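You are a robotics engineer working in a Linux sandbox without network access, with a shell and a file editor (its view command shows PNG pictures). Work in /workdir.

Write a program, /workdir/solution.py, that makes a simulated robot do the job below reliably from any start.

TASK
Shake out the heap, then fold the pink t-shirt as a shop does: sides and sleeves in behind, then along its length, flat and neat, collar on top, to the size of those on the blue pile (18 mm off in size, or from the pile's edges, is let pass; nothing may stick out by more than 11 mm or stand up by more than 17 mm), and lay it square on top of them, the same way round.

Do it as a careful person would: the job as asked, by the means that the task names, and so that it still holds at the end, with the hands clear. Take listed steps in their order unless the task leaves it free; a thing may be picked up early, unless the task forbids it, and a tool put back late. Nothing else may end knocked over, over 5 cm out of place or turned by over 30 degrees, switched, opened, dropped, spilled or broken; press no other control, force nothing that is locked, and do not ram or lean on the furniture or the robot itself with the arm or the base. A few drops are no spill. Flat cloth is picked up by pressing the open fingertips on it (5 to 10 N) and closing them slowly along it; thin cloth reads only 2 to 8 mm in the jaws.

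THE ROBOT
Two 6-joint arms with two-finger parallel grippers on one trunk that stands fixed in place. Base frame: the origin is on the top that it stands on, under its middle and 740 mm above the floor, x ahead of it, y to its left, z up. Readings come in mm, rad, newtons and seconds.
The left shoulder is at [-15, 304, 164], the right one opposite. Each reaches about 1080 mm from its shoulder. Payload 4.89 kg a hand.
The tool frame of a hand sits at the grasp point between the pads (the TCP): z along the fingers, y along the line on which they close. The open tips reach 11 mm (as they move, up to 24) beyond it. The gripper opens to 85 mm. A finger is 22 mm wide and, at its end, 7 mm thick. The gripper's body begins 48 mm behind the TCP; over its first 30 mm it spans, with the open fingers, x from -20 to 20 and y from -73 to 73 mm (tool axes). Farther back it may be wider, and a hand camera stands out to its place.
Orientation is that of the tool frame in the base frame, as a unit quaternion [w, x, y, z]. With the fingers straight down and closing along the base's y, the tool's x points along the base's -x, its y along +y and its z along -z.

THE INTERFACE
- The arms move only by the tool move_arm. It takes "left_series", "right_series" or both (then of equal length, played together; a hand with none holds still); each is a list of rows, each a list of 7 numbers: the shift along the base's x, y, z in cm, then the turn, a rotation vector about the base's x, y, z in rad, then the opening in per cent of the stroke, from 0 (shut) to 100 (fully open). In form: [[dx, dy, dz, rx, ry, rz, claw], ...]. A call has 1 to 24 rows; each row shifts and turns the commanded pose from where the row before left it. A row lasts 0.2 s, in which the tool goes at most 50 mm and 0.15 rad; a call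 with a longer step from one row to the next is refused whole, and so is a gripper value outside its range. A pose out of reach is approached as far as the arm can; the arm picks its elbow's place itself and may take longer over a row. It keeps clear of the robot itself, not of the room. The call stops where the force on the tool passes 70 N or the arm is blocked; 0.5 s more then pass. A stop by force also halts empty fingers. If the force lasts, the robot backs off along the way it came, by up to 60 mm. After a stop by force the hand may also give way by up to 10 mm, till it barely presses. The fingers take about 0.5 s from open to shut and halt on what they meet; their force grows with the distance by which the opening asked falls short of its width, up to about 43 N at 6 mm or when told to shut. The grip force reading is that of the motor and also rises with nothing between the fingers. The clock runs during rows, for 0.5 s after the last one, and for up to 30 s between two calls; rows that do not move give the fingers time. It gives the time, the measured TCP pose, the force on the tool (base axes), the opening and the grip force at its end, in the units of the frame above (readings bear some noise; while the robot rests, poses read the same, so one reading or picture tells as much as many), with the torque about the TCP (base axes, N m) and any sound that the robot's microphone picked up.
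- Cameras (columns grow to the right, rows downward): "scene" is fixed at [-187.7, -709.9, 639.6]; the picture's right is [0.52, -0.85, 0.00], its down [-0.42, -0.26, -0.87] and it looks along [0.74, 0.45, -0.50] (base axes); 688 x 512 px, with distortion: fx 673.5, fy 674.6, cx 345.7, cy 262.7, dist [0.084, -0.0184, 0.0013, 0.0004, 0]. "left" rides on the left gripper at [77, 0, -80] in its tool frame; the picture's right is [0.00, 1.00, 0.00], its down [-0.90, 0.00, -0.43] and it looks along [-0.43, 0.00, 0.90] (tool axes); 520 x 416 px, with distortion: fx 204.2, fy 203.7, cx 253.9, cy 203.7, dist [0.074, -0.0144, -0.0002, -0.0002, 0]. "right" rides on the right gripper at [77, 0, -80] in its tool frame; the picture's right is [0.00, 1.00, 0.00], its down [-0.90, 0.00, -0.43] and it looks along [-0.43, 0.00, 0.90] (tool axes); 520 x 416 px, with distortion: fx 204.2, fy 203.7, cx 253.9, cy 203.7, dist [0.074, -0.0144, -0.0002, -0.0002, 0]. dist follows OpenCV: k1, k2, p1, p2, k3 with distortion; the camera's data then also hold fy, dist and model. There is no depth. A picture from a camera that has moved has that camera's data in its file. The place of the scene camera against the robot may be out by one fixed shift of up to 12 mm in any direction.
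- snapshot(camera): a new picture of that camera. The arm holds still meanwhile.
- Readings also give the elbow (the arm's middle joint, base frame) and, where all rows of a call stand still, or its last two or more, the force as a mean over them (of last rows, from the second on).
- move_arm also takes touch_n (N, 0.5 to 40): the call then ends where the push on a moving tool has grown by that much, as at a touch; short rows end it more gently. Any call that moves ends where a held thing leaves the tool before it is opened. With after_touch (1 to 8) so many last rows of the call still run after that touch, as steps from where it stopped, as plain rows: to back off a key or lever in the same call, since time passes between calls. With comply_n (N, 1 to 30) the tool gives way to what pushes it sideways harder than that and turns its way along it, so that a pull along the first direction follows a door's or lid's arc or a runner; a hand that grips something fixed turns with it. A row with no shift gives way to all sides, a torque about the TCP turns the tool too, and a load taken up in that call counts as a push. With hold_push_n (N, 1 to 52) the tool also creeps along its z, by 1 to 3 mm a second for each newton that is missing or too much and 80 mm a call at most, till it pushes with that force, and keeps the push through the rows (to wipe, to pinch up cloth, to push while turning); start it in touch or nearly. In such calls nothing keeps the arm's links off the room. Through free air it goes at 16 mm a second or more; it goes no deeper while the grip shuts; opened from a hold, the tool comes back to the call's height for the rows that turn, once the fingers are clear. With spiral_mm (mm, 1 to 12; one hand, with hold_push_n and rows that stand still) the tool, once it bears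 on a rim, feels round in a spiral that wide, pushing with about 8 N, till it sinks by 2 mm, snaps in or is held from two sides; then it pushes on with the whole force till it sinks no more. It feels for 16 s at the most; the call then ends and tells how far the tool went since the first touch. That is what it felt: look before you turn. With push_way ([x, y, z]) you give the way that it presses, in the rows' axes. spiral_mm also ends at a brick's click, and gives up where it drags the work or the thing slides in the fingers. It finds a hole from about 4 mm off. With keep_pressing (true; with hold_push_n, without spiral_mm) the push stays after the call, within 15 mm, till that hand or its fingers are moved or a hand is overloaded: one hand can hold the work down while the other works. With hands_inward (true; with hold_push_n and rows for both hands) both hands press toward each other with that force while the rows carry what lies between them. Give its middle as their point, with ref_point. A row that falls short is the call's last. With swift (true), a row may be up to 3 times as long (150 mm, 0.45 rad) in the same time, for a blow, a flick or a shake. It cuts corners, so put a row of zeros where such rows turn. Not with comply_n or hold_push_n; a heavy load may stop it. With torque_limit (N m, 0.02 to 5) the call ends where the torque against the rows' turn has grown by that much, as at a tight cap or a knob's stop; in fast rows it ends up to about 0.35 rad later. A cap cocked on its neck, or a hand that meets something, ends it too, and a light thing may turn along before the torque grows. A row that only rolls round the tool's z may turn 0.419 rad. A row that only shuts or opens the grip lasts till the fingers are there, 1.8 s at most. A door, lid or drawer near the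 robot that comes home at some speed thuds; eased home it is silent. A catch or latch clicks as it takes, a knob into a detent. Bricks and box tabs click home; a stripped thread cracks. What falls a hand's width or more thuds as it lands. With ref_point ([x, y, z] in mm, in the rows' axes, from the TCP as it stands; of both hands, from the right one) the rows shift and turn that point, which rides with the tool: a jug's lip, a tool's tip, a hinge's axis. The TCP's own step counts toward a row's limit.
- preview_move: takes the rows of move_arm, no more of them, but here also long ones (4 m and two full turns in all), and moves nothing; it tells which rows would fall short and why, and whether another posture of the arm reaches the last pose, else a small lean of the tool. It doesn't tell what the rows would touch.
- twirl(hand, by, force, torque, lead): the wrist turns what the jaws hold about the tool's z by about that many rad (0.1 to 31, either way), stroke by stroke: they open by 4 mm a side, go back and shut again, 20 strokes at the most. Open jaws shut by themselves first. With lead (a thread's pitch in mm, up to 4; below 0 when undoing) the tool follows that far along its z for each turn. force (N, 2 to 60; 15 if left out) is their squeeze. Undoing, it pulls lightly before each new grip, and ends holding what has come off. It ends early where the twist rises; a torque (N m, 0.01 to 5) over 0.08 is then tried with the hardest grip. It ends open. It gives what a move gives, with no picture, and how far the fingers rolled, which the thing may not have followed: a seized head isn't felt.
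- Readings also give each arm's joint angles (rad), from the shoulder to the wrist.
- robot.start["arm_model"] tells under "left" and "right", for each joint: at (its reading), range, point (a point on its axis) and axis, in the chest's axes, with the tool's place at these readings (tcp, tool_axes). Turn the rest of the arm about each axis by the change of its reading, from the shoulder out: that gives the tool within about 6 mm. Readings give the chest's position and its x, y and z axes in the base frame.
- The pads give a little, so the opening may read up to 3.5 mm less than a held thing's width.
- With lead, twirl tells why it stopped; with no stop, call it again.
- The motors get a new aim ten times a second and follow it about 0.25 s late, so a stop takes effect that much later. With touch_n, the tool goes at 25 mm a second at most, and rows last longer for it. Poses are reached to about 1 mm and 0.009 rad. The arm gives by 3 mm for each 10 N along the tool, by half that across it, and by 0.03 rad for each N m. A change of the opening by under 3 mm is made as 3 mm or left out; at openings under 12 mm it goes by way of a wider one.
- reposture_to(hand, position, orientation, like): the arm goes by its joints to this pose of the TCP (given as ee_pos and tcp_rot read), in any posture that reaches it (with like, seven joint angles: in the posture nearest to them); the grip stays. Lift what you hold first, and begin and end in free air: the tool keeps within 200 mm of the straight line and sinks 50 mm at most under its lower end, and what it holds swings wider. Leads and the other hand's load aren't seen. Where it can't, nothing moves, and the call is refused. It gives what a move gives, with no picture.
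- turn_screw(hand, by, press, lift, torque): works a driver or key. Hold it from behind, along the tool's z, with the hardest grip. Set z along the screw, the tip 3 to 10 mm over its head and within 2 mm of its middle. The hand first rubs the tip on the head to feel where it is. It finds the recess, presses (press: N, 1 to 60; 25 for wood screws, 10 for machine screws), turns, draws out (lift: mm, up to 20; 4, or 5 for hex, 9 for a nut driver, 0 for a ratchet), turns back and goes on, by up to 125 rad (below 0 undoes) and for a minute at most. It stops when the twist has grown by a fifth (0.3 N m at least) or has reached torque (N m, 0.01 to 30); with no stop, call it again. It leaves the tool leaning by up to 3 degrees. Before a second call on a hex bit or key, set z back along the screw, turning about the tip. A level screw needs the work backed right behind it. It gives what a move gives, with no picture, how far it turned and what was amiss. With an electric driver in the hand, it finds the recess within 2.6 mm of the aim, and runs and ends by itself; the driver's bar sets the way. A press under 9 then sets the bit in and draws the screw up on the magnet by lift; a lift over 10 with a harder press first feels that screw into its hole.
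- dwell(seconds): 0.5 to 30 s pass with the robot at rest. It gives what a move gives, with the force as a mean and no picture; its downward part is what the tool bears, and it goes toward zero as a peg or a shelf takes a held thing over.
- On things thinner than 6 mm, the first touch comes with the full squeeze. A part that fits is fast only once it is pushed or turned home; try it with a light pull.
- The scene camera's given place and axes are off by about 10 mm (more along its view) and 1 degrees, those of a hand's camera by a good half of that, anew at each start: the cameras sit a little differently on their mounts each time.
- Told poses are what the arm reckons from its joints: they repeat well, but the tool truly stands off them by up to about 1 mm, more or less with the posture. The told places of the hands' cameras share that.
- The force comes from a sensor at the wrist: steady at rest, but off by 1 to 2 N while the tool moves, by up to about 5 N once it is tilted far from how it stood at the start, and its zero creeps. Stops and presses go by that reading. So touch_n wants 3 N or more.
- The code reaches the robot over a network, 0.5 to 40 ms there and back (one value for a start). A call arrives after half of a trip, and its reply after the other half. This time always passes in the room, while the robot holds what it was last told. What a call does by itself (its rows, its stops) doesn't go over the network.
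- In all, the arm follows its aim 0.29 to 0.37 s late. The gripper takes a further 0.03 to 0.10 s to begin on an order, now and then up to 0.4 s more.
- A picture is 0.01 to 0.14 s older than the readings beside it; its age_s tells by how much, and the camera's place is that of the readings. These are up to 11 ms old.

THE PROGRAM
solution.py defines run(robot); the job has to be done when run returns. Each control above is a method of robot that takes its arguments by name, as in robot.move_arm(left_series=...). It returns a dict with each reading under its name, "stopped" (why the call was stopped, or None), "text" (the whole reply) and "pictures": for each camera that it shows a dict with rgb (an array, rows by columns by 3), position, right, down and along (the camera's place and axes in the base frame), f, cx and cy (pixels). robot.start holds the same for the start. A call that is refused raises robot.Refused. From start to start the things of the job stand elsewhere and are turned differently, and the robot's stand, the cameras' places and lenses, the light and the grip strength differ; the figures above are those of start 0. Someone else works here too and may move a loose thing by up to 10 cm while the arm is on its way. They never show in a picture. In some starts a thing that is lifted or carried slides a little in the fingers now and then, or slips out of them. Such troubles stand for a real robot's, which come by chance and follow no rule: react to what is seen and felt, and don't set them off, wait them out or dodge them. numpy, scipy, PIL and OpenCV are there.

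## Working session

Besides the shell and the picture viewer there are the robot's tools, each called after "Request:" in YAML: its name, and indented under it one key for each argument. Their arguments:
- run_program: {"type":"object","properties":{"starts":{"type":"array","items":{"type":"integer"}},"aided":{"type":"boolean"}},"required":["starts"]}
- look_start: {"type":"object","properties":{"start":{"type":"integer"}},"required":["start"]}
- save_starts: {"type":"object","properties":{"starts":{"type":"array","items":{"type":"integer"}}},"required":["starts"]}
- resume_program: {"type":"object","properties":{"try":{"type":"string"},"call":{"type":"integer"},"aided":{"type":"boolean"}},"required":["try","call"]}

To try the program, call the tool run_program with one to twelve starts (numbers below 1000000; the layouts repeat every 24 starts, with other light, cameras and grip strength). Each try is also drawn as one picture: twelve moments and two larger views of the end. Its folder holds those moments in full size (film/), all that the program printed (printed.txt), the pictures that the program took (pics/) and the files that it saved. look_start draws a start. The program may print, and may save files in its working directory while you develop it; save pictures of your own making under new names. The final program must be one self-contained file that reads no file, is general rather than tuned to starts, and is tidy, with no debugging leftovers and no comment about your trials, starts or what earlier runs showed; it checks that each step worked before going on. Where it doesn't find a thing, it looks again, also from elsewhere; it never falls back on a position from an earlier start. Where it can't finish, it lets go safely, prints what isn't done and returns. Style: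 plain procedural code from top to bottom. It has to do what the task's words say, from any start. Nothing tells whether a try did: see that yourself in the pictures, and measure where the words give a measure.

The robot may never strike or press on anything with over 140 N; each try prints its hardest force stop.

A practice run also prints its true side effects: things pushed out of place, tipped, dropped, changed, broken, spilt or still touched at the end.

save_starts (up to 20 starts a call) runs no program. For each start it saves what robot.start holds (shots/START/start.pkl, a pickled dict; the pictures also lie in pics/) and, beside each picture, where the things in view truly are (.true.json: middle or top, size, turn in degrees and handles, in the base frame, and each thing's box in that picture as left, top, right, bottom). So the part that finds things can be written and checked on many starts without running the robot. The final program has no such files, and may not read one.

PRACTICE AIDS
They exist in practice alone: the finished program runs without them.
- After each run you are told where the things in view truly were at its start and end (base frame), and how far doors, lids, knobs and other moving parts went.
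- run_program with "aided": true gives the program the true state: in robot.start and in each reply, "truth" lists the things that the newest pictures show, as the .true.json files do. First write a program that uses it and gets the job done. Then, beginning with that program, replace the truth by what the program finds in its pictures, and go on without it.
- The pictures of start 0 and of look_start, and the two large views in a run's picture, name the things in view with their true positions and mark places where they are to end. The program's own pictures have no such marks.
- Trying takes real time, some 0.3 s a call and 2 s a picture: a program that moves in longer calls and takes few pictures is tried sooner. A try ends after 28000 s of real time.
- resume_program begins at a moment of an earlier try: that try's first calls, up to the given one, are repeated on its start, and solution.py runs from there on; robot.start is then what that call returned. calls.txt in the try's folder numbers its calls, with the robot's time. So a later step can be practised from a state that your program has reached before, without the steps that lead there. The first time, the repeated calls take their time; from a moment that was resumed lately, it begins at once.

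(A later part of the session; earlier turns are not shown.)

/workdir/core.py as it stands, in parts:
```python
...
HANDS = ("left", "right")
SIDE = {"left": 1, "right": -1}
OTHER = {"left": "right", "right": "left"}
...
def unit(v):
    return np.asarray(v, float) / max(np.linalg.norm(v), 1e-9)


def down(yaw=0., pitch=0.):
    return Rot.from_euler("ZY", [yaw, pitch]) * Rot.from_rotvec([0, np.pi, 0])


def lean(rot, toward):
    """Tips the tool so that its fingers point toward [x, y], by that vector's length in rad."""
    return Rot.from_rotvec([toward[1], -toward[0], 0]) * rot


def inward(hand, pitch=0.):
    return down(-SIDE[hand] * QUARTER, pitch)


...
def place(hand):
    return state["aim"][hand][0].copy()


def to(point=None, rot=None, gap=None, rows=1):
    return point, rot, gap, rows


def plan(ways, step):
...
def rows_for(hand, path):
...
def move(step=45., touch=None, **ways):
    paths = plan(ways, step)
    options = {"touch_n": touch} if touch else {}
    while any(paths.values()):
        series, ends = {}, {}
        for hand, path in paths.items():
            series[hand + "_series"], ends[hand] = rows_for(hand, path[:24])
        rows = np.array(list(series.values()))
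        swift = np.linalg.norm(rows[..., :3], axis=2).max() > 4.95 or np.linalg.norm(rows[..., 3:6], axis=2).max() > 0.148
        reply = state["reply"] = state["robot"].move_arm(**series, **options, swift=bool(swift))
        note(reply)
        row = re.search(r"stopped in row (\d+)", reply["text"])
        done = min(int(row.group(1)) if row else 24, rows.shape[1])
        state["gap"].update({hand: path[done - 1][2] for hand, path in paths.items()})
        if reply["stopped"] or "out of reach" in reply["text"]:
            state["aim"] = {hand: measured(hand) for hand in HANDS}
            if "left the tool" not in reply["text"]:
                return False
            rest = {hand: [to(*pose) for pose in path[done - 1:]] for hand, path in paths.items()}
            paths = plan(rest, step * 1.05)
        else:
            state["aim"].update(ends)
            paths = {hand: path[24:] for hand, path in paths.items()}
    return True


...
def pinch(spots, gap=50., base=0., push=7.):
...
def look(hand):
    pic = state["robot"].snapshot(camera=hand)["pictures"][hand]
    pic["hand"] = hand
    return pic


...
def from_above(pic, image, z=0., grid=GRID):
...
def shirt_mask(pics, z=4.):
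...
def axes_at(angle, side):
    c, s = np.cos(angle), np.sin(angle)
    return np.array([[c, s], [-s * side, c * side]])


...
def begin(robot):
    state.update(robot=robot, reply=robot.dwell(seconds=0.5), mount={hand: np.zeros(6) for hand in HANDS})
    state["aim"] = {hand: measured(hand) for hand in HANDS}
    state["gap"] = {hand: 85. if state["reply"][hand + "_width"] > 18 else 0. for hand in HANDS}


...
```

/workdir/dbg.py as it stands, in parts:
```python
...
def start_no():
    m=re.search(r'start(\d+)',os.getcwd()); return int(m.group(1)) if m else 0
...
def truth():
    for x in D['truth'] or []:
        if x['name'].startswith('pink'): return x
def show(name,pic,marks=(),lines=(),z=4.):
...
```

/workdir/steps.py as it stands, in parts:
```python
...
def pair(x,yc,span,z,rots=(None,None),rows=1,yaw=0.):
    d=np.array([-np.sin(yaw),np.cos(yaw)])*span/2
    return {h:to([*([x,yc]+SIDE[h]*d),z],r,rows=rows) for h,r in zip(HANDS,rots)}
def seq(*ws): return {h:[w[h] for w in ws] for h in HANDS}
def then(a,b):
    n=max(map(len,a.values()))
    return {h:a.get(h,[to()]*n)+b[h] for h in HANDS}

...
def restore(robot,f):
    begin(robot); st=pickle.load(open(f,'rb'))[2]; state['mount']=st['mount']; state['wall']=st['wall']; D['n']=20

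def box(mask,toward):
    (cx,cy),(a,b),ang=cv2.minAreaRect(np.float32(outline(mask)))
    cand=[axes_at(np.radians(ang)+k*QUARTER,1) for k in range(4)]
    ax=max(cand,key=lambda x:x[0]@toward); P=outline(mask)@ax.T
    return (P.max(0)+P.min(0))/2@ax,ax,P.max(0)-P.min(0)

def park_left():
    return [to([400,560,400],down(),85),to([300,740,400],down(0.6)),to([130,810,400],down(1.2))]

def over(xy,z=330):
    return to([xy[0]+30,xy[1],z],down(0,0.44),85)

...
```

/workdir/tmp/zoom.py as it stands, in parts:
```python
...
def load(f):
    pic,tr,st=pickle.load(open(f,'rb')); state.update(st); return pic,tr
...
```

```bash
cd /workdir; cat >> steps.py <<'EOF'

def turned(hand,u): return Rot.from_rotvec([0,0,np.arctan2(u[1],u[0])])*inward(hand)

def wall_excess(point, rot, gap):
    balls=[([0,s*(gap/2+3),tip(gap)-12],13) for s in (1,-1)]+[([0,s*(44+gap/8),-62],22) for s in (1,-1)]+[([80,0,-88],27),([-55,0,-150],25),([0,0,-242],62)]
    return max(point[0]+rot.apply(b)[0]+r for b,r in balls)+6-state['wall']

def in_reach(**ways):
    series={}
    for h,path in plan(ways,45).items(): series[h+'_series']=rows_for(h,path[:24])[0]
    return 'every row is in reach' in state['robot'].preview_move(**series)['text']

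def pick_middle(pic,toward,s_fold=229.,inset=32.,gap=40,push=7.):
    c,ax,size=box(shirt_mask([pic],10.),toward); print('strip',c,ax[0],size)
    half=size[1]/2-inset; P={h:c+ax[0]*(s_fold-size[0]/2)+SIDE[h]*half*ax[1] for h in HANDS}
    for tilt in np.arange(0,0.5,0.05):
        rots={h:lean(turned(h,ax[0]),[tilt,0]) for h in HANDS}
        if all(wall_excess([*P[h],0]-rots[h].apply([0,0,tip(gap)]),rots[h],gap)<0 for h in HANDS): break
    print('tilt',tilt); show('mid',pic,P.values())
    move(110,**{h:[to([*(P[h]+[0,SIDE[h]*150]),200],rots[h],gap),to([*P[h],110])] for h in HANDS})
    w=pinch({h:(P[h],rots[h]) for h in HANDS},gap,base=2.,push=push)
    mid=(P['left']+P['right'])/2; a=np.arctan2(ax[0][1],ax[0][0])
    move(45,**then(w,seq({h:to([*P[h],120]) for h in HANDS},pair(mid[0]-30,mid[1],2*half+4,325,[turned(h,ax[0]) for h in HANDS],yaw=a))))
    return mid+[-30,0],a,2*half+4

def lay_two(pile,mid,a,span,leans=((0,0.2),(0,0)),end=-104,zend=41+34,wipe=20,hang=245.):
    c,ax=pile[:2]; u,v=ax; b=np.arctan2(u[1],u[0])
    def at(s,z,k=0.,**kw):
        return pair(*(c+s*u),span,z,[lean(turned(h,u),k*np.array(l)@ax) for h,l in zip(HANDS,leans)],yaw=b,**kw)
    goal=c+175*u
    move(60,**seq(*[pair(*(mid+(goal-mid)*f),span,325,[turned(h,axes_at(a+(b-a)*f,1)[0]) for h in HANDS],yaw=a+(b-a)*f) for f in np.linspace(0,1,7)[1:]],at(175,325,rows=3)))
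    pickle.dump(state['robot'].snapshot(camera='scene')['pictures']['scene'],open('hang.pkl','wb'))
    move(40,**seq(at(145,hang+45),at(25,hang-75,0.6),at(-65,100,1),at(end,zend,1,rows=3)))
    move(40,**{h:[to(gap=24,rows=3),to(place(h)+[*(-u*wipe),6],rows=3),to(place(h)+[*(-u*wipe),70])] for h in HANDS})
    move(70,**seq(at(60,220,0.6),at(180,260)))

def inspect(pile):
    move(110,left=[to([400,400,330],inward('left'),85)]+park_left()[1:],right=[to(),to([330,100,330],down(0.5,0.2),85),over(pile[0]),to()])
    pic=look('right'); a=np.array([[-122,-107.5],[-122,107.5],[122,107.5],[122,-107.5]])
    G=pile[0]+np.stack(np.meshgrid(np.arange(-170,170,.65),np.arange(-160,160,.65),indexing='ij'),-1)@pile[1]
    im=from_above(pic,pic['rgb'][:,:,::-1].copy(),52,G); px=lambda q:(int((q[1]+160)/.65),int((q[0]+170)/.65))
    cv2.rectangle(im,px(a[0]),px(a[2]),(0,255,255),1)
    c=pile[0]-pile[1][1]*300+pile[1][0]*70
    move(110,right=[to([*c,250],inward('right')),to([*c,75],lean(inward('right'),unit(pile[0]-c)*1.0)),to()]) if False else None
    c=np.array([330.,-150]); d=unit(pile[0]-c)
    move(110,right=[to([*c,250],inward('right')),to([*c,170],down(np.arctan2(d[1],d[0]),-0.8)),to()])
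    side=look('right')['rgb'][::-1,::-1,::-1]
    side=cv2.resize(side[150:400,130:400],None,fx=2.1,fy=2.1)[:im.shape[0]]
    cv2.imwrite('result.png',np.hstack([im[:side.shape[0]],side]))
EOF
cat > solution.py <<'EOF'
import sys
sys.path.insert(0,'/workdir')
from steps import *
def run(robot):
    restore(robot,'/workdir/runs/013_start0/p14.pkl'); E=state['wall']
    pile=(np.array([200.,183]),axes_at(np.radians(13),1))
    pic=look('right'); t=truth()
    mid,a,span=pick_middle(pic,np.array(t['neck'][:2])-t['centre'][:2],s_fold=236)
    lay_two(pile,mid,a,span,leans=((0,0.3),(0,0.15)))
    inspect(pile)
EOF
```

```text
(no output)
```

Request:
resume_program:
  try: "013_start0"
  call: 48
  aided: true

```text
start 0: the program crashed; ended at 120 s after 4 calls; force stops 0; side effects: none; picture: runs/018_start0/film.png
truly, at the start (base frame, mm): pink t-shirt middle [429.0, -371.0, 35.0], its own corners (two of the hem, then the upper outer ends) [[349.0, -359.0, 2.0], [426.0, -348.0, 1.0], [435.0, -471.0, 1.0], [376.0, -292.0, 3.0]], the middle of its top edge [516.0, -432.0, 2.0], 17% lying open
truly, at the end (base frame, mm): pink t-shirt middle [470.0, 31.0, 8.0], its own corners (two of the hem, then the upper outer ends) [[523.0, -227.0, 2.0], [453.0, -205.0, 2.0], [557.0, 144.0, 1.0], [435.0, 169.0, 6.0]], the middle of its top edge [462.0, 241.0, 2.0], 48% lying open; folded blue t-shirt middle [201.0, 184.0, 31.0], turned -77.0 degrees; folded blue t-shirt middle [211.0, 197.0, 10.0], turned -80.0 degrees
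strip [470.  16.] [0. 1.] [486.8 200.9]
tilt 0.1
118.5 ['stopped in row 12 (left hand): the arm was blocked (arm near the other arm); the commanded pose is now the measured one']
119.5 ['stopped in row 3 (left hand): the arm was blocked (arm near the other arm); the commanded pose is now the measured one']
Traceback (most recent call last):
  File "solution.py", line 8, in run
    mid,a,span=pick_middle(pic,np.array(t['neck'][:2])-t['centre'][:2],s_fold=236)
               ~~~~~~~~~~~^^^^^^^^^^^^^^^^^^^^^^^^^^^^^^^^^^^^^^^^^^^^^^^^^^^^^^^^
  File "/workdir/steps.py", line 163, in pick_middle
    move(45,**then(w,seq({h:to([*P[h],120]) for h in HANDS},pair(mid[0]-30,mid[1],2*half+4,325,[turned(h,ax[0]) for h in HANDS],yaw=a))))
              ~~~~^^^^^^^^^^^^^^^^^^^^^^^^^^^^^^^^^^^^^^^^^^^^^^^^^^^^^^^^^^^^^^^^^^^^^^^^^^^^^^^^^^^^^^^^^^^^^^^^^^^^^^^^^^^^^^^^^^^^^^
  File "/workdir/steps.py", line 29, in then
    n=max(map(len,a.values()))
                  ^^^^^^^^
AttributeError: 'NoneType' object has no attribute 'values'
```

```bash
cd /workdir; cut -c1-300 runs/018_start0/log.txt; python - <<'EOF'
import pickle,cv2,numpy as np
R='runs/018_start0/'
a=pickle.load(open(R+'hang.pkl','rb'))['rgb'][:,:,::-1]; b=cv2.imread(R+'result.png')
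cv2.imwrite('tmp/m.png',np.hstack([cv2.resize(a,(688,b.shape[0])),b]))
EOF
```

```text
TRUTH 21 {'centre': [470.0, 31.0, 8.0], 'top_z': 29.0, 'own_corners': [[523.0, -227.0, 2.0], [453.0, -205.0, 2.0], [557.0, 144.0, 1.0], [435.0, 169.0, 6.0]], 'lies_open': 0.48, 'neck': [462.0, 241.0, 2.0]}
[4s t=118.5] L[402  81 154] F[ 0.1 -0.1  0.2] w39.7 g0.1 R[540 -66 153] F[-0.3  0.1 -0.2] w40.0 g0.2 ['stopped in row 12 (left hand): the arm was blocked (arm near the other arm); the commanded pose is now the measured one']
[5s t=119.5] L[402  58 131] F[-0.1 -0.1 -0.5] w39.7 g0.0 R[541 -41 131] F[-0.3  0.6 -0.5] w40.0 g0.0 ['stopped in row 3 (left hand): the arm was blocked (arm near the other arm); the commanded pose is now the measured one']Traceback (most recent call last):
  File "<stdin>", line 3, in <module>
FileNotFoundError: [Errno 2] No such file or directory: 'runs/018_start0/hang.pkl'
```

View /workdir/tmp/m.png

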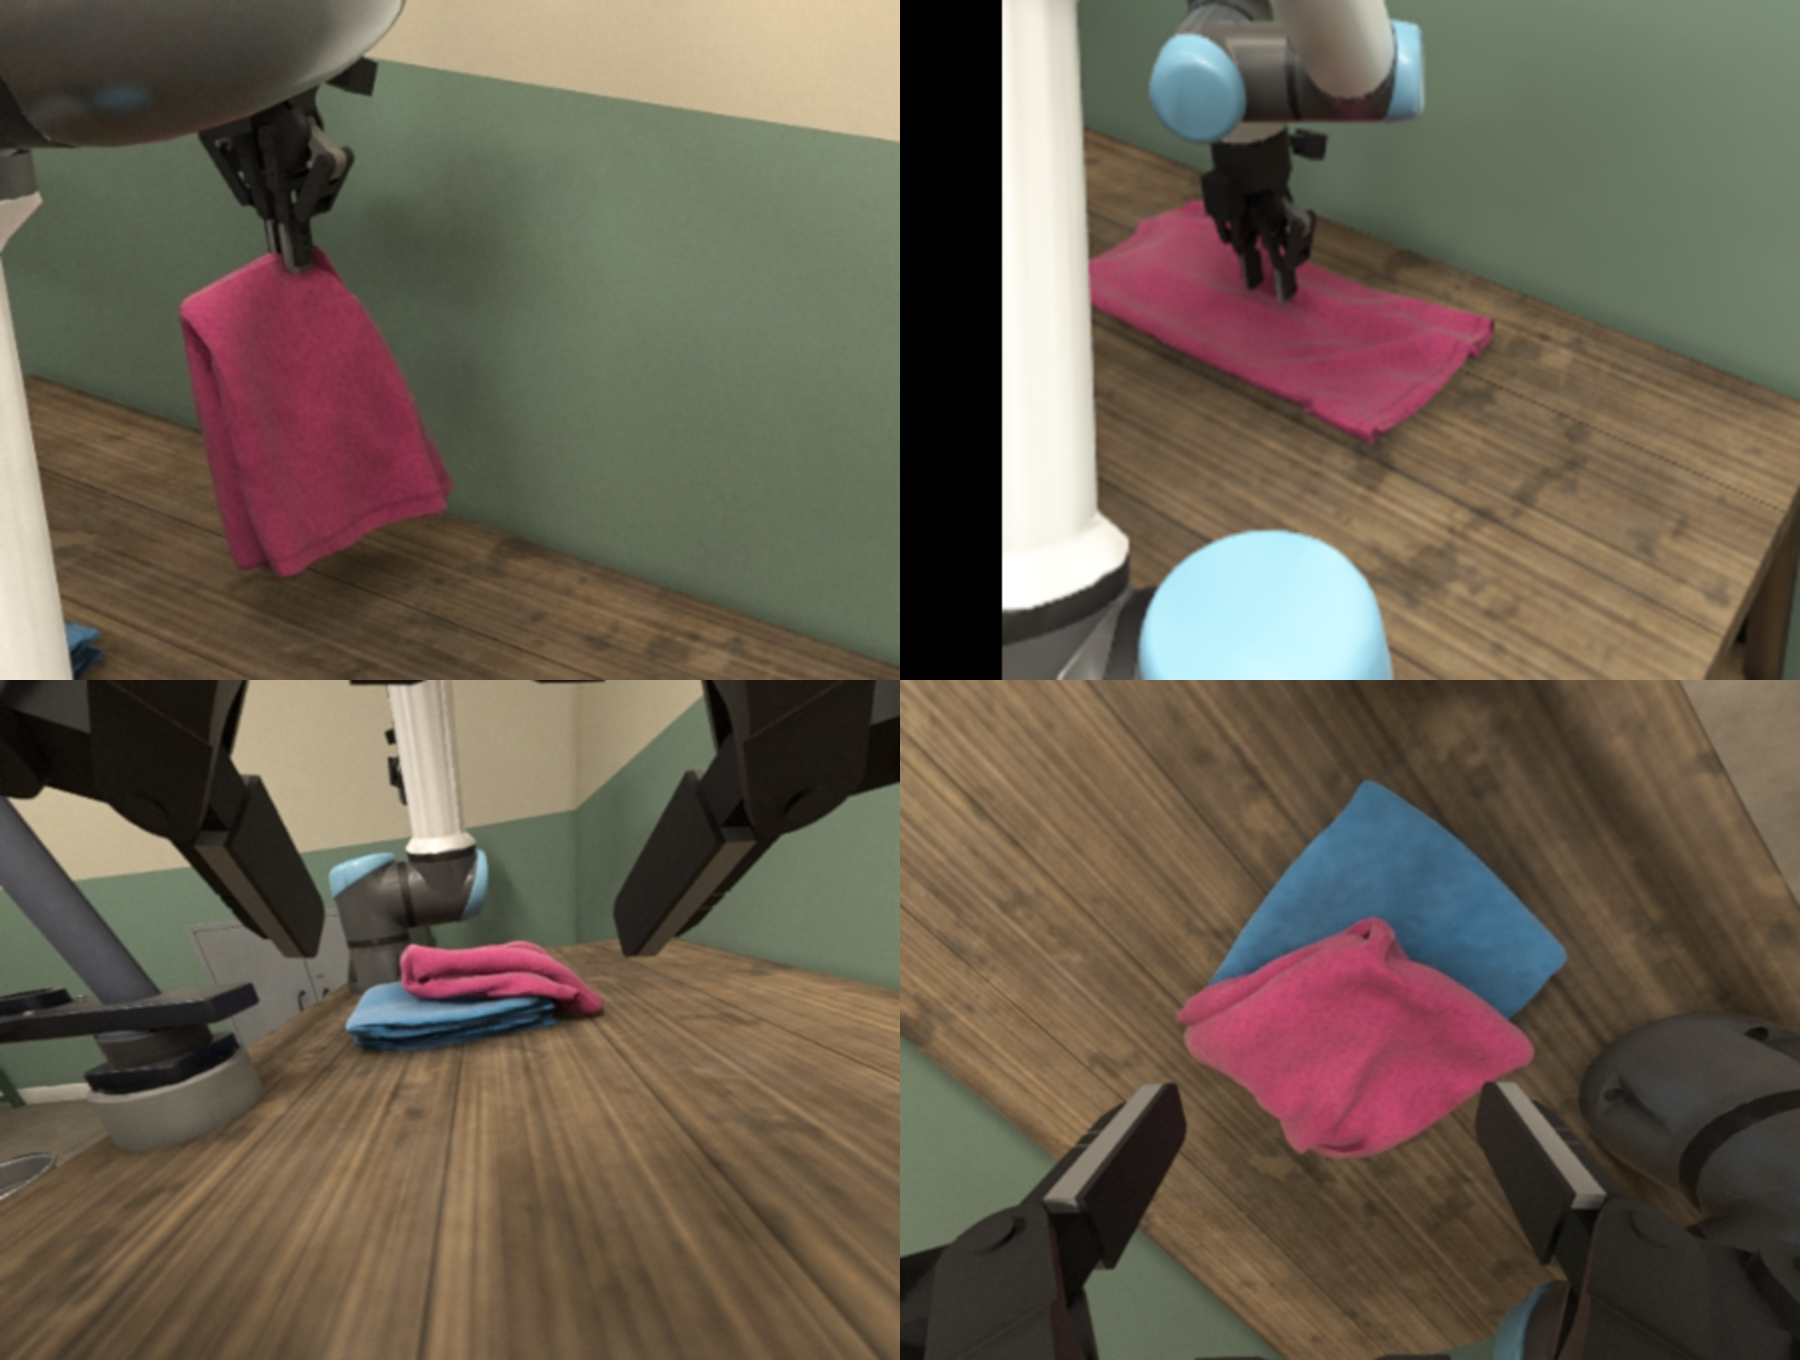

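```bash
cd /workdir; cat > solution.py <<'EOF'
import sys
sys.path.insert(0,'/workdir')
from steps import *
def run(robot):
    begin(robot); n=start_no(); k=[0,1,2,4,6,7,8,10,11,12,13,14].index(n)
    core.note=lambda o:None
    cases=[(a,c,l) for a,c in ((0,(380,100)),(1.57,(420,0)),(-1.57,(420,0)),(1.2,(420,0)),(-1.2,(420,0)),(0.8,(420,0)),(-0.8,(420,0)),(1.57,(420,-150))) for l in (0,0.15,0.3)]
    for a,c,l in cases[k::12]:
        u,v=axes_at(a,1)
        move(110,left=to([400,300,330],inward('left'),0),right=to([400,-300,330],inward('right'),0))
        near='left' if a>0 else 'right'
        rots=[lean(turned(h,u),-SIDE[h]*v*l*(0.5 if a==0 else h==near)) for h in HANDS]
        P=lambda span,dy=0: {h:to([*(c+SIDE[h]*span/2*v+[0,SIDE[h]*dy]),220],r) for h,r in zip(HANDS,rots)}
        ok=move(60,**P(140,200)); last=None; pv=''
        for dy in (160,130,110,90,70,50,30,15,0):
            pv+='y' if in_reach(**P(140,dy)) else 'n'
            if not move(20,**P(140,dy)): break
            last=dy
        sp=140
        if last==0:
            for sp in (130,120,110,100):
                pv+='y' if in_reach(**P(sp)) else 'n'
                if not move(10,**P(sp)): break
        print('CASE',a,c,l,'last dy',last,'span',sp,pv,np.round(place('left')-place('right')),state['reply']['stopped'])
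        move(60,**P(140,200))
EOF
```

```text
(no output)
```

Request:
run_program:
  starts: [0,1,2,4,6,7,8,10,11,12,13,14]

```text
start 0: the program ran to its end; ended at 34 s after 59 calls; force stops 0; side effects: none; picture: runs/019_start0/film.png
truly, at the start (base frame, mm): pink t-shirt middle [429.0, -371.0, 35.0], its own corners (two of the hem, then the upper outer ends) [[349.0, -359.0, 2.0], [426.0, -348.0, 1.0], [435.0, -471.0, 1.0], [376.0, -292.0, 3.0]], the middle of its top edge [516.0, -432.0, 2.0], 17% lying open
truly, at the end (base frame, mm): pink t-shirt middle [429.0, -371.0, 35.0], its own corners (two of the hem, then the upper outer ends) [[349.0, -359.0, 2.0], [426.0, -348.0, 1.0], [435.0, -471.0, 1.0], [376.0, -292.0, 3.0]], the middle of its top edge [516.0, -432.0, 2.0], 17% lying open; folded blue t-shirt middle [201.0, 184.0, 31.0], turned -77.0 degrees; folded blue t-shirt middle [211.0, 197.0, 10.0], turned -80.0 degrees
CASE 0 (380, 100) 0 last dy 0 span 100 yyyyyyyyyyyyy [  0. 100.   0.] None
CASE -1.2 (420, 0) 0 last dy 0 span 100 yyyyyyyyyyyyn [98. 38. -0.] None

start 1: the program ran to its end; ended at 34 s after 59 calls; force stops 0; side effects: none; picture: runs/019_start1/film.png
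truly, at the start (base frame, mm): pink t-shirt middle [393.0, -245.0, 35.0], its own corners (two of the hem, then the upper outer ends) [[313.0, -244.0, 2.0], [388.0, -223.0, 1.0], [414.0, -343.0, 1.0], [330.0, -175.0, 3.0]], the middle of its top edge [488.0, -294.0, 2.0], 17% lying open
truly, at the end (base frame, mm): pink t-shirt middle [393.0, -245.0, 35.0], its own corners (two of the hem, then the upper outer ends) [[313.0, -244.0, 2.0], [388.0, -223.0, 1.0], [414.0, -343.0, 1.0], [330.0, -175.0, 3.0]], the middle of its top edge [488.0, -294.0, 2.0], 17% lying open; folded blue t-shirt middle [205.0, 218.0, 31.0], turned -105.0 degrees; folded blue t-shirt middle [215.0, 218.0, 10.0], turned -108.0 degrees
CASE 0 (380, 100) 0.15 last dy 0 span 100 yyyyyyyyyyyyy [  0. 100.   0.] None
CASE -1.2 (420, 0) 0.15 last dy 0 span 100 yyyyyyyyyyyyy [93. 36.  0.] None

start 2: the program ran to its end; ended at 35 s after 59 calls; force stops 0; side effects: none; picture: runs/019_start2/film.png
truly, at the start (base frame, mm): pink t-shirt middle [400.0, -235.0, 35.0], its own corners (two of the hem, then the upper outer ends) [[319.0, -240.0, 2.0], [392.0, -213.0, 1.0], [428.0, -331.0, 1.0], [331.0, -170.0, 3.0]], the middle of its top edge [498.0, -275.0, 2.0], 17% lying open; folded blue t-shirt middle [196.0, 188.0, 31.0], turned -110.0 degrees; folded blue t-shirt middle [206.0, 190.0, 10.0], turned -112.0 degrees
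truly, at the end (base frame, mm): pink t-shirt middle [400.0, -235.0, 35.0], its own corners (two of the hem, then the upper outer ends) [[319.0, -240.0, 2.0], [392.0, -213.0, 1.0], [428.0, -331.0, 1.0], [331.0, -170.0, 3.0]], the middle of its top edge [498.0, -275.0, 2.0], 17% lying open; folded blue t-shirt middle [196.0, 188.0, 31.0], turned -110.0 degrees; folded blue t-shirt middle [206.0, 190.0, 10.0], turned -112.0 degrees
CASE 0 (380, 100) 0.3 last dy 0 span 100 yyyyyyyyyyyyy [  0. 100.   0.] None
CASE -1.2 (420, 0) 0.3 last dy 0 span 100 yyyyyyyyyyyyy [93. 36.  0.] None

start 4: the program ran to its end; ended at 34 s after 51 calls; force stops 0; side effects: none; picture: runs/019_start4/film.png
truly, at the start (base frame, mm): pink t-shirt middle [390.0, -349.0, 35.0], its own corners (two of the hem, then the upper outer ends) [[309.0, -352.0, 2.0], [383.0, -327.0, 1.0], [416.0, -445.0, 1.0], [323.0, -282.0, 3.0]], the middle of its top edge [487.0, -392.0, 2.0], 17% lying open; folded blue t-shirt middle [213.0, 202.0, 31.0], turned -77.0 degrees; folded blue t-shirt middle [224.0, 214.0, 10.0], turned -79.0 degrees
truly, at the end (base frame, mm): pink t-shirt middle [390.0, -349.0, 35.0], its own corners (two of the hem, then the upper outer ends) [[309.0, -352.0, 2.0], [383.0, -327.0, 1.0], [416.0, -445.0, 1.0], [323.0, -282.0, 3.0]], the middle of its top edge [487.0, -392.0, 2.0], 17% lying open; folded blue t-shirt middle [213.0, 202.0, 31.0], turned -77.0 degrees; folded blue t-shirt middle [224.0, 214.0, 10.0], turned -79.0 degrees
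CASE 1.57 (420, 0) 0 last dy 15 span 140 yyyyyyyyn [-140.    8.    0.] None
CASE 0.8 (420, 0) 0 last dy 0 span 100 yyyyyyyyyyyyy [-72.  70.   0.] None

start 6: the program ran to its end; ended at 39 s after 59 calls; force stops 0; side effects: none; picture: runs/019_start6/film.png
truly, at the start (base frame, mm): pink t-shirt middle [405.0, -296.0, 35.0], its own corners (two of the hem, then the upper outer ends) [[330.0, -324.0, 2.0], [392.0, -277.0, 1.0], [460.0, -380.0, 1.0], [320.0, -254.0, 3.0]], the middle of its top edge [511.0, -307.0, 2.0], 17% lying open
truly, at the end (base frame, mm): pink t-shirt middle [405.0, -296.0, 35.0], its own corners (two of the hem, then the upper outer ends) [[330.0, -324.0, 2.0], [392.0, -277.0, 1.0], [460.0, -380.0, 1.0], [320.0, -254.0, 3.0]], the middle of its top edge [511.0, -307.0, 2.0], 17% lying open; folded blue t-shirt middle [219.0, 204.0, 31.0], turned -61.0 degrees; folded blue t-shirt middle [225.0, 212.0, 10.0], turned -63.0 degrees
CASE 1.57 (420, 0) 0.15 last dy 0 span 100 yyyyyyyyyyyyy [-112.    0.   -0.] stopped in row 1 (left hand): the arm was blocked (arm near the other arm); the commanded pose is now the measured one
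CASE 0.8 (420, 0) 0.15 last dy 0 span 100 yyyyyyyyyyyyy [-72.  70.   0.] None

start 7: the program ran to its end; ended at 35 s after 59 calls; force stops 0; side effects: none; picture: runs/019_start7/film.png
truly, at the start (base frame, mm): pink t-shirt middle [367.0, -318.0, 35.0], its own corners (two of the hem, then the upper outer ends) [[286.0, -323.0, 2.0], [360.0, -296.0, 1.0], [394.0, -414.0, 1.0], [298.0, -252.0, 3.0]], the middle of its top edge [465.0, -359.0, 2.0], 17% lying open; folded blue t-shirt middle [201.0, 205.0, 31.0], turned -101.0 degrees
truly, at the end (base frame, mm): pink t-shirt middle [367.0, -318.0, 35.0], its own corners (two of the hem, then the upper outer ends) [[286.0, -323.0, 2.0], [360.0, -296.0, 1.0], [394.0, -414.0, 1.0], [298.0, -252.0, 3.0]], the middle of its top edge [465.0, -359.0, 2.0], 17% lying open; folded blue t-shirt middle [201.0, 205.0, 31.0], turned -101.0 degrees; folded blue t-shirt middle [211.0, 201.0, 10.0], turned -104.0 degrees
CASE 1.57 (420, 0) 0.3 last dy 0 span 100 yyyyyyyyyyyyy [-100.    0.    0.] None
CASE 0.8 (420, 0) 0.3 last dy 0 span 100 yyyyyyyyyyyyy [-72.  70.   0.] None

start 8: the program ran to its end; ended at 33 s after 51 calls; force stops 0; side effects: none; picture: runs/019_start8/film.png
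truly, at the start (base frame, mm): pink t-shirt middle [400.0, -286.0, 35.0], its own corners (two of the hem, then the upper outer ends) [[320.0, -298.0, 2.0], [391.0, -265.0, 1.0], [436.0, -380.0, 1.0], [326.0, -227.0, 3.0]], the middle of its top edge [501.0, -319.0, 2.0], 17% lying open; folded blue t-shirt middle [166.0, 174.0, 31.0], turned -90.0 degrees; folded blue t-shirt middle [175.0, 177.0, 10.0], turned -93.0 degrees
truly, at the end (base frame, mm): pink t-shirt middle [400.0, -286.0, 35.0], its own corners (two of the hem, then the upper outer ends) [[320.0, -298.0, 2.0], [391.0, -265.0, 1.0], [436.0, -380.0, 1.0], [326.0, -227.0, 3.0]], the middle of its top edge [501.0, -319.0, 2.0], 17% lying open; folded blue t-shirt middle [166.0, 174.0, 31.0], turned -90.0 degrees; folded blue t-shirt middle [175.0, 177.0, 10.0], turned -93.0 degrees
CASE -1.57 (420, 0) 0 last dy 15 span 140 yyyyyyyyn [140.   8.  -1.] None
CASE -0.8 (420, 0) 0 last dy 0 span 100 yyyyyyyyyyyyy [72. 70.  0.] None

start 10: the program ran to its end; ended at 34 s after 59 calls; force stops 0; side effects: none; picture: runs/019_start10/film.png
truly, at the start (base frame, mm): pink t-shirt middle [402.0, -379.0, 35.0], its own corners (two of the hem, then the upper outer ends) [[322.0, -371.0, 2.0], [399.0, -356.0, 1.0], [414.0, -478.0, 1.0], [345.0, -303.0, 3.0]], the middle of its top edge [492.0, -435.0, 2.0], 17% lying open; folded blue t-shirt middle [167.0, 199.0, 31.0], turned -79.0 degrees
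truly, at the end (base frame, mm): pink t-shirt middle [402.0, -379.0, 35.0], its own corners (two of the hem, then the upper outer ends) [[322.0, -371.0, 2.0], [399.0, -356.0, 1.0], [414.0, -478.0, 1.0], [345.0, -303.0, 3.0]], the middle of its top edge [492.0, -435.0, 2.0], 17% lying open; folded blue t-shirt middle [167.0, 199.0, 31.0], turned -79.0 degrees; folded blue t-shirt middle [178.0, 211.0, 10.0], turned -82.0 degrees
CASE -1.57 (420, 0) 0.15 last dy 0 span 100 yyyyyyyyyyyyy [110.   0.   0.] stopped in row 1 (left hand): the arm was blocked (arm near the other arm); the commanded pose is now the measured one
CASE -0.8 (420, 0) 0.15 last dy 0 span 100 yyyyyyyyyyyyy [72. 70.  0.] None

start 11: the program ran to its end; ended at 37 s after 59 calls; force stops 0; side effects: none; picture: runs/019_start11/film.png
truly, at the start (base frame, mm): pink t-shirt middle [415.0, -355.0, 35.0], its own corners (two of the hem, then the upper outer ends) [[340.0, -383.0, 2.0], [402.0, -336.0, 1.0], [470.0, -439.0, 1.0], [330.0, -312.0, 3.0]], the middle of its top edge [521.0, -366.0, 2.0], 18% lying open
truly, at the end (base frame, mm): pink t-shirt middle [415.0, -355.0, 35.0], its own corners (two of the hem, then the upper outer ends) [[340.0, -383.0, 2.0], [402.0, -336.0, 1.0], [470.0, -439.0, 1.0], [330.0, -312.0, 3.0]], the middle of its top edge [521.0, -366.0, 2.0], 18% lying open; folded blue t-shirt middle [185.0, 197.0, 31.0], turned -110.0 degrees; folded blue t-shirt middle [195.0, 199.0, 10.0], turned -113.0 degrees
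CASE -1.57 (420, 0) 0.3 last dy 0 span 100 yyyyyyyyyyyyy [100.   0.   0.] None
CASE -0.8 (420, 0) 0.3 last dy 0 span 100 yyyyyyyyyyyyy [72. 70.  0.] None

start 12: the program ran to its end; ended at 25 s after 35 calls; force stops 0; side effects: none; picture: runs/019_start12/film.png
truly, at the start (base frame, mm): pink t-shirt middle [347.0, -383.0, 35.0], its own corners (two of the hem, then the upper outer ends) [[269.0, -362.0, 2.0], [347.0, -360.0, 1.0], [342.0, -483.0, 1.0], [303.0, -299.0, 3.0]], the middle of its top edge [426.0, -453.0, 2.0], 17% lying open; folded blue t-shirt middle [197.0, 170.0, 31.0], turned -78.0 degrees
truly, at the end (base frame, mm): pink t-shirt middle [347.0, -383.0, 35.0], its own corners (two of the hem, then the upper outer ends) [[269.0, -362.0, 2.0], [347.0, -360.0, 1.0], [342.0, -483.0, 1.0], [303.0, -299.0, 3.0]], the middle of its top edge [426.0, -453.0, 2.0], 17% lying open; folded blue t-shirt middle [197.0, 170.0, 31.0], turned -78.0 degrees; folded blue t-shirt middle [208.0, 183.0, 10.0], turned -81.0 degrees
CASE 1.2 (420, 0) 0 last dy 0 span 100 yyyyyyyyyyyyy [-93.  36.   0.] None
CASE 1.57 (420, -150) 0 last dy None span 140 n [-126.  397.   -6.] None

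start 13: the program ran to its end; ended at 24 s after 35 calls; force stops 0; side effects: none; picture: runs/019_start13/film.png
truly, at the start (base frame, mm): pink t-shirt middle [349.0, -315.0, 35.0], its own corners (two of the hem, then the upper outer ends) [[278.0, -278.0, 2.0], [355.0, -293.0, 1.0], [323.0, -412.0, 1.0], [325.0, -224.0, 3.0]], the middle of its top edge [411.0, -401.0, 2.0], 17% lying open
truly, at the end (base frame, mm): pink t-shirt middle [349.0, -315.0, 35.0], its own corners (two of the hem, then the upper outer ends) [[278.0, -278.0, 2.0], [355.0, -293.0, 1.0], [323.0, -412.0, 1.0], [325.0, -224.0, 3.0]], the middle of its top edge [411.0, -401.0, 2.0], 17% lying open; folded blue t-shirt middle [178.0, 196.0, 31.0], turned -77.0 degrees; folded blue t-shirt middle [188.0, 209.0, 10.0], turned -79.0 degrees
CASE 1.2 (420, 0) 0.15 last dy 0 span 100 yyyyyyyyyyyyy [-93.  36.   0.] None
CASE 1.57 (420, -150) 0.15 last dy None span 140 n [-127.  396.   -4.] None

start 14: the program ran to its end; ended at 24 s after 35 calls; force stops 0; side effects: none; picture: runs/019_start14/film.png
truly, at the start (base frame, mm): pink t-shirt middle [416.0, -316.0, 35.0], its own corners (two of the hem, then the upper outer ends) [[335.0, -315.0, 2.0], [410.0, -294.0, 1.0], [436.0, -414.0, 1.0], [352.0, -246.0, 3.0]], the middle of its top edge [510.0, -365.0, 2.0], 17% lying open; folded blue t-shirt middle [212.0, 79.0, 31.0], turned -80.0 degrees; folded blue t-shirt middle [223.0, 92.0, 10.0], turned -82.0 degrees
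truly, at the end (base frame, mm): pink t-shirt middle [416.0, -316.0, 35.0], its own corners (two of the hem, then the upper outer ends) [[335.0, -315.0, 2.0], [410.0, -294.0, 1.0], [436.0, -414.0, 1.0], [352.0, -246.0, 3.0]], the middle of its top edge [510.0, -365.0, 2.0], 17% lying open; folded blue t-shirt middle [212.0, 79.0, 31.0], turned -80.0 degrees; folded blue t-shirt middle [223.0, 92.0, 10.0], turned -82.0 degrees
CASE 1.2 (420, 0) 0.3 last dy 0 span 100 yyyyyyyyyyyyy [-93.  36.   0.] None
CASE 1.57 (420, -150) 0.3 last dy None span 140 n [-126.  397.   -4.] None
```

```bash
cd /workdir; python - <<'EOF'
s=open('core.py').read()
s=s.replace('''            if "left the tool" not in reply["text"]:
                return False
''','''            if "near the other arm" in reply["text"] and step > 8:
                step = min(step / 2, 20)
            elif "left the tool" not in reply["text"]:
                return False
''')
open('core.py','w').write(s)
s=open('steps.py').read()
s=s.replace("rots={h:lean(turned(h,ax[0]),[tilt,0]) for h in HANDS}","rots={h:lean(turned(h,ax[0]),[tilt+0.25*(P[h][0]<P[OTHER[h]][0]),0]) for h in HANDS}")
s=s.replace("move(110,**{h:[to([*(P[h]+[0,SIDE[h]*150]),200],rots[h],gap),to([*P[h],110])] for h in HANDS})","move(110,**{h:[to([*(P[h]+[0,SIDE[h]*150]),200],rots[h],gap),to([*P[h],110],rows=5)] for h in HANDS})")
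s=s.replace("pair(mid[0]-30,mid[1],2*half+4,325,[turned(h,ax[0]) for h in HANDS],yaw=a)","pair(mid[0]-30,mid[1],2*half+4,325,yaw=a)")
s=s.replace("for f in np.linspace(0,1,7)[1:]]","for f in np.linspace(0,1,7)[2:]]")
open('steps.py','w').write(s)
EOF
cat > tmp/res.py <<'EOF'
import pickle,cv2,numpy as np,sys,os
rows=[]
for R in sys.argv[1:]:
    R='runs/'+R+'/'
    a=pickle.load(open(R+'hang.pkl','rb'))['rgb'][:,:,::-1]; b=cv2.imread(R+'result.png')
    rows.append(np.hstack([cv2.resize(a,(688,b.shape[0])),b]))
cv2.imwrite('tmp/m.png',np.vstack(rows))
EOF
```

```text
(no output)
```

Request:
resume_program:
  try: "013_start0"
  call: 48
  aided: true

```text
start 0: the program ran to its end; ended at 148 s after 59 calls; force stops 0; side effects: none; picture: runs/020_start0/film.png
truly, at the start (base frame, mm): pink t-shirt middle [429.0, -371.0, 35.0], its own corners (two of the hem, then the upper outer ends) [[349.0, -359.0, 2.0], [426.0, -348.0, 1.0], [435.0, -471.0, 1.0], [376.0, -292.0, 3.0]], the middle of its top edge [516.0, -432.0, 2.0], 17% lying open
truly, at the end (base frame, mm): pink t-shirt middle [470.0, 31.0, 8.0], its own corners (two of the hem, then the upper outer ends) [[523.0, -227.0, 2.0], [453.0, -205.0, 2.0], [557.0, 144.0, 1.0], [435.0, 169.0, 6.0]], the middle of its top edge [462.0, 241.0, 2.0], 48% lying open; folded blue t-shirt middle [201.0, 184.0, 31.0], turned -77.0 degrees; folded blue t-shirt middle [211.0, 197.0, 10.0], turned -80.0 degrees
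CASE 0 (380, 100) 0 last dy 0 span 100 yyyyyyyyyyyyy [  0. 100.   0.] None
CASE -1.2 (420, 0) 0 last dy 0 span 100 yyyyyyyyyyyyn [98. 37. -0.] None
```

```bash
cd /workdir; cut -c1-300 runs/020_start0/log.txt; python tmp/res.py 020_start0
```

```text
cut: runs/020_start0/log.txt: No such file or directory
Traceback (most recent call last):
  File "/workdir/tmp/res.py", line 5, in <module>
    a=pickle.load(open(R+'hang.pkl','rb'))['rgb'][:,:,::-1]; b=cv2.imread(R+'result.png')
                  ~~~~^^^^^^^^^^^^^^^^^^^
FileNotFoundError: [Errno 2] No such file or directory: 'runs/020_start0/hang.pkl'
```

View /workdir/tmp/m.png

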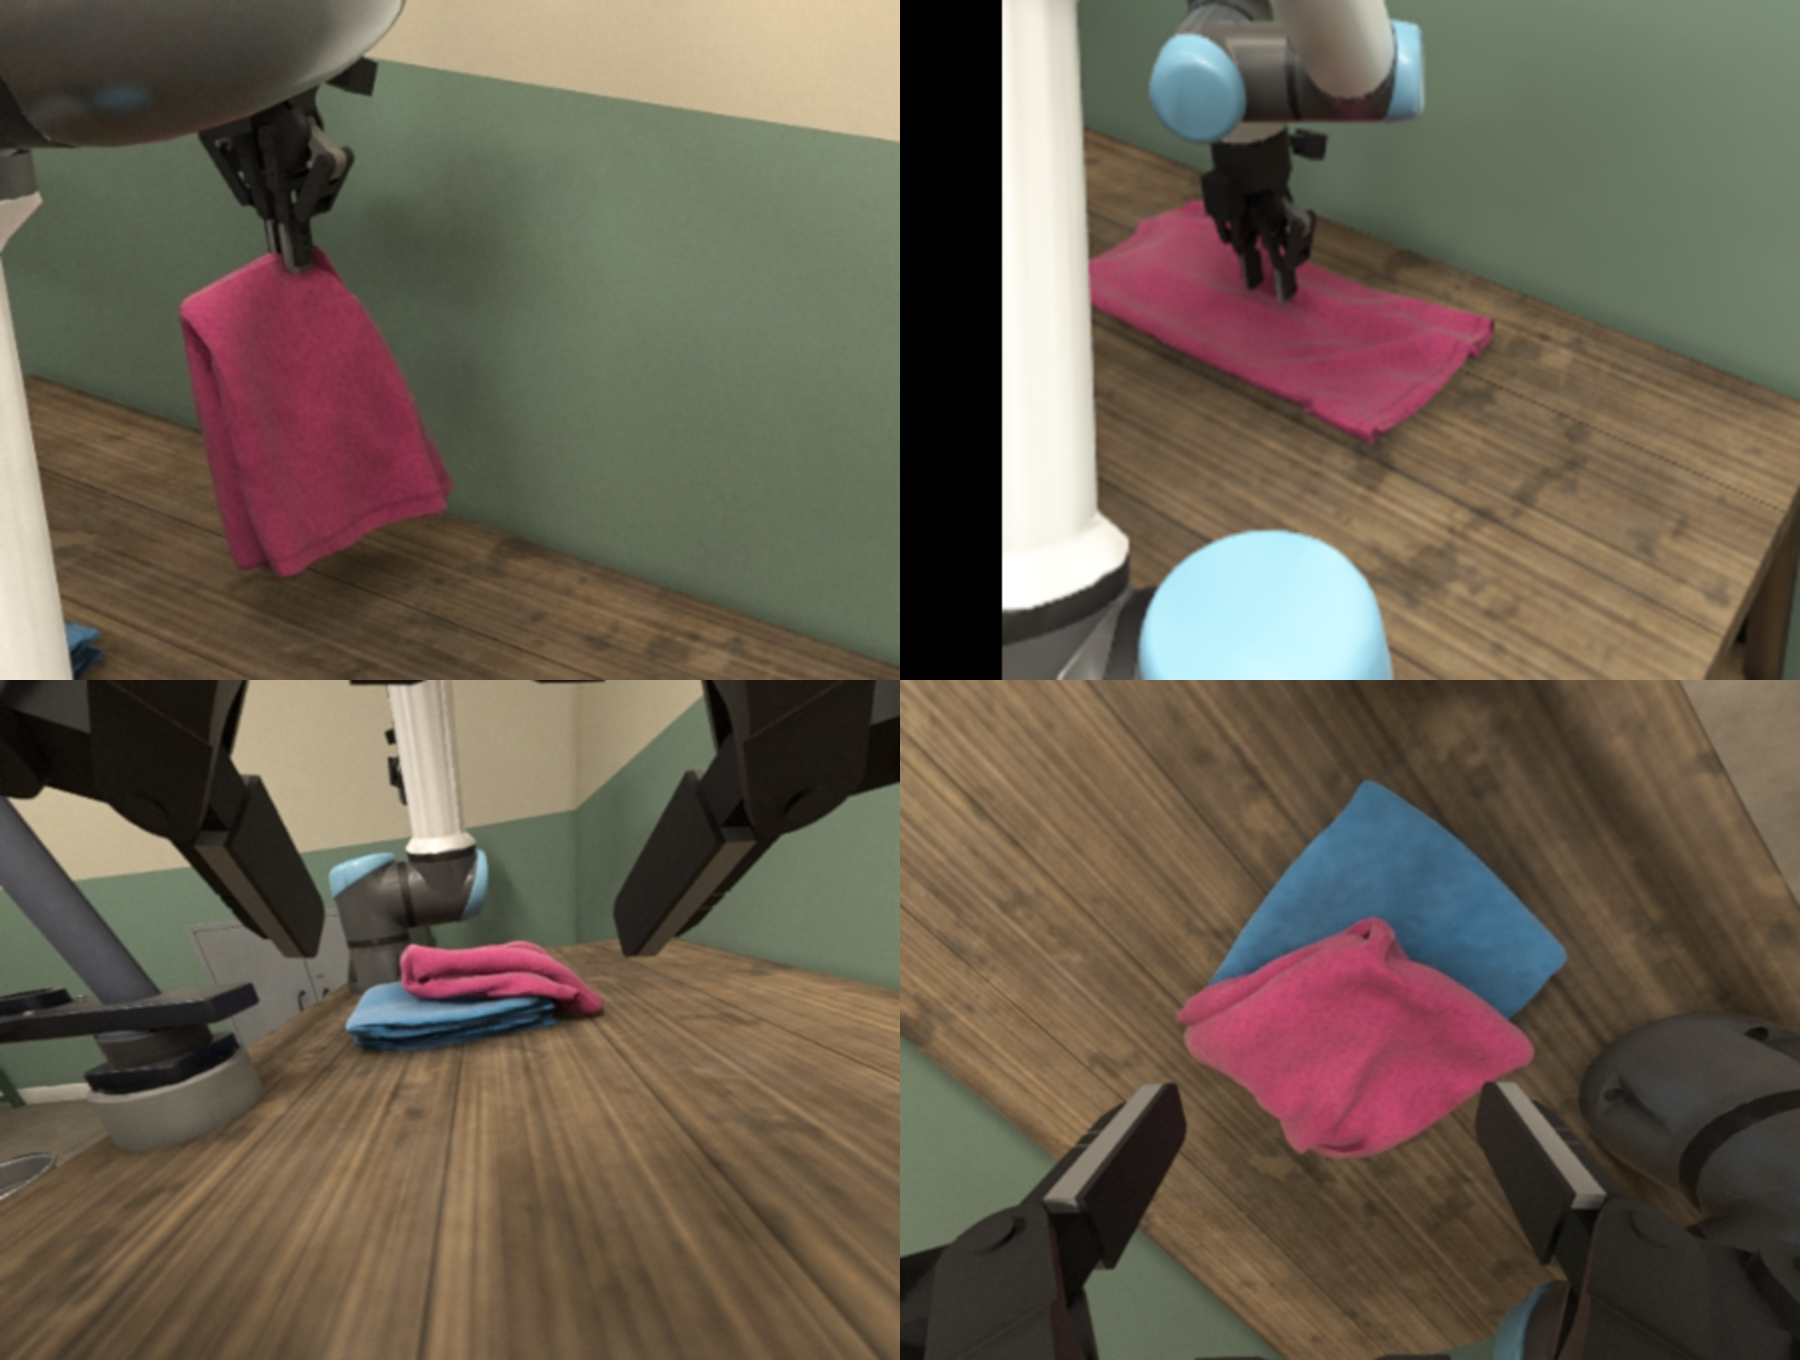

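```bash
cd /workdir; cp runs/018_start0/solution.py solution.py; rm tmp/m.png
```

```text
(no output)
```

Request:
resume_program:
  try: "013_start0"
  call: 48
  aided: true

```text
start 0: the program ran to its end; ended at 158 s after 15 calls; force stops 0; side effects: none; picture: runs/021_start0/film.png
truly, at the start (base frame, mm): pink t-shirt middle [429.0, -371.0, 35.0], its own corners (two of the hem, then the upper outer ends) [[349.0, -359.0, 2.0], [426.0, -348.0, 1.0], [435.0, -471.0, 1.0], [376.0, -292.0, 3.0]], the middle of its top edge [516.0, -432.0, 2.0], 17% lying open
truly, at the end (base frame, mm): pink t-shirt middle [197.0, 216.0, 48.0], its own corners (two of the hem, then the upper outer ends) [[313.0, 163.0, 51.0], [260.0, 314.0, 2.0], [299.0, 264.0, 42.0], [249.0, 224.0, 49.0]], the middle of its top edge [304.0, 250.0, 51.0], 31% lying open; folded blue t-shirt middle [201.0, 184.0, 31.0], turned -77.0 degrees; folded blue t-shirt middle [211.0, 197.0, 10.0], turned -80.0 degrees
strip [470.  16.] [0. 1.] [486.8 200.9]
tilt 0.1
```

```bash
cd /workdir; cut -c1-300 runs/021_start0/log.txt; python tmp/res.py 021_start0
```

```text
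TRUTH 21 {'centre': [470.0, 31.0, 8.0], 'top_z': 29.0, 'own_corners': [[523.0, -227.0, 2.0], [453.0, -205.0, 2.0], [557.0, 144.0, 1.0], [435.0, 169.0, 6.0]], 'lies_open': 0.48, 'neck': [462.0, 241.0, 2.0]}
[6s t=119.1] L[401   9 110] F[ 0.1  0.3 -0.4] w39.7 g0.1 R[539   8 109] F[-0.8 -0.1 -0.1] w40.0 g0.2 
[7s t=120.2] L[401   9  48] F[-0.5 -0.1 -0.6] w39.7 g0.0 R[539   8  48] F[-0.8  0.5 -0.6] w40.0 g0.0 
[14s t=121.2] L[394   9  29] F[ 0.9 -0.6  4.6] w40.0 g0.1 R[537   8  27] F[ 0.2 -0.8  3.1] w40.0 g0.1 
[162s t=139.9] L[368  10 325] F[-0.1  0.1 -1.3] w3.2 g40.0 R[510   8 325] F[-0.5  0.4 -0.9] w5.5 g29.0 
[219s t=143.6] L[354 291 325] F[ 0.1 -0.9 -0.2] w3.2 g39.6 R[387 154 325] F[-0.2 -0.1 -0.9] w5.2 g27.3 
[275s t=146.9] L[ 83 228  76] F[ 1.8 -0.1  2.1] w3.2 g38.9 R[116  92  77] F[2.2 1.2 3.7] w5.5 g28.4 
[303s t=150.2] L[ 63 224 145] F[0.9 0.1 0. ] w24.1 g0.1 R[ 95  87 145] F[-0.1  0.  -0.3] w24.4 g0.0 
[304s t=151.9] L[359 293 260] F[-0.4  0.   0.1] w24.1 g0.0 R[392 155 260] F[-0.2  0.1  0.4] w24.4 g0.1 
[308s t=155.1] L[129 811 400] F[-0.3  0.   0.2] w85.3 g0.0 R[231 184 330] F[ 0.7 -1.3 -0.2] w85.3 g0.1 
TRUTH 22 {'centre': [197.0, 216.0, 48.0], 'top_z': 73.0, 'own_corners': [[313.0, 163.0, 51.0], [260.0, 314.0, 2.0], [299.0, 264.0, 42.0], [249.0, 224.0, 49.0]], 'lies_open': 0.31, 'neck': [304.0, 250.0, 51.0]}
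[312s t=157.8] L[130 811 400] F[-0.7  0.1  0.1] w85.3 g0.0 R[ 331 -149  170] F[ 0.7 -1.4 -0.2] w85.3 g0.1 
TRUTH 23 {'centre': [197.0, 216.0, 48.0], 'top_z': 73.0, 'own_corners': [[313.0, 163.0, 51.0], [260.0, 314.0, 2.0], [299.0, 264.0, 42.0], [249.0, 224.0, 49.0]], 'lies_open': 0.31, 'neck': [304.0, 250.0, 51.0]}
```

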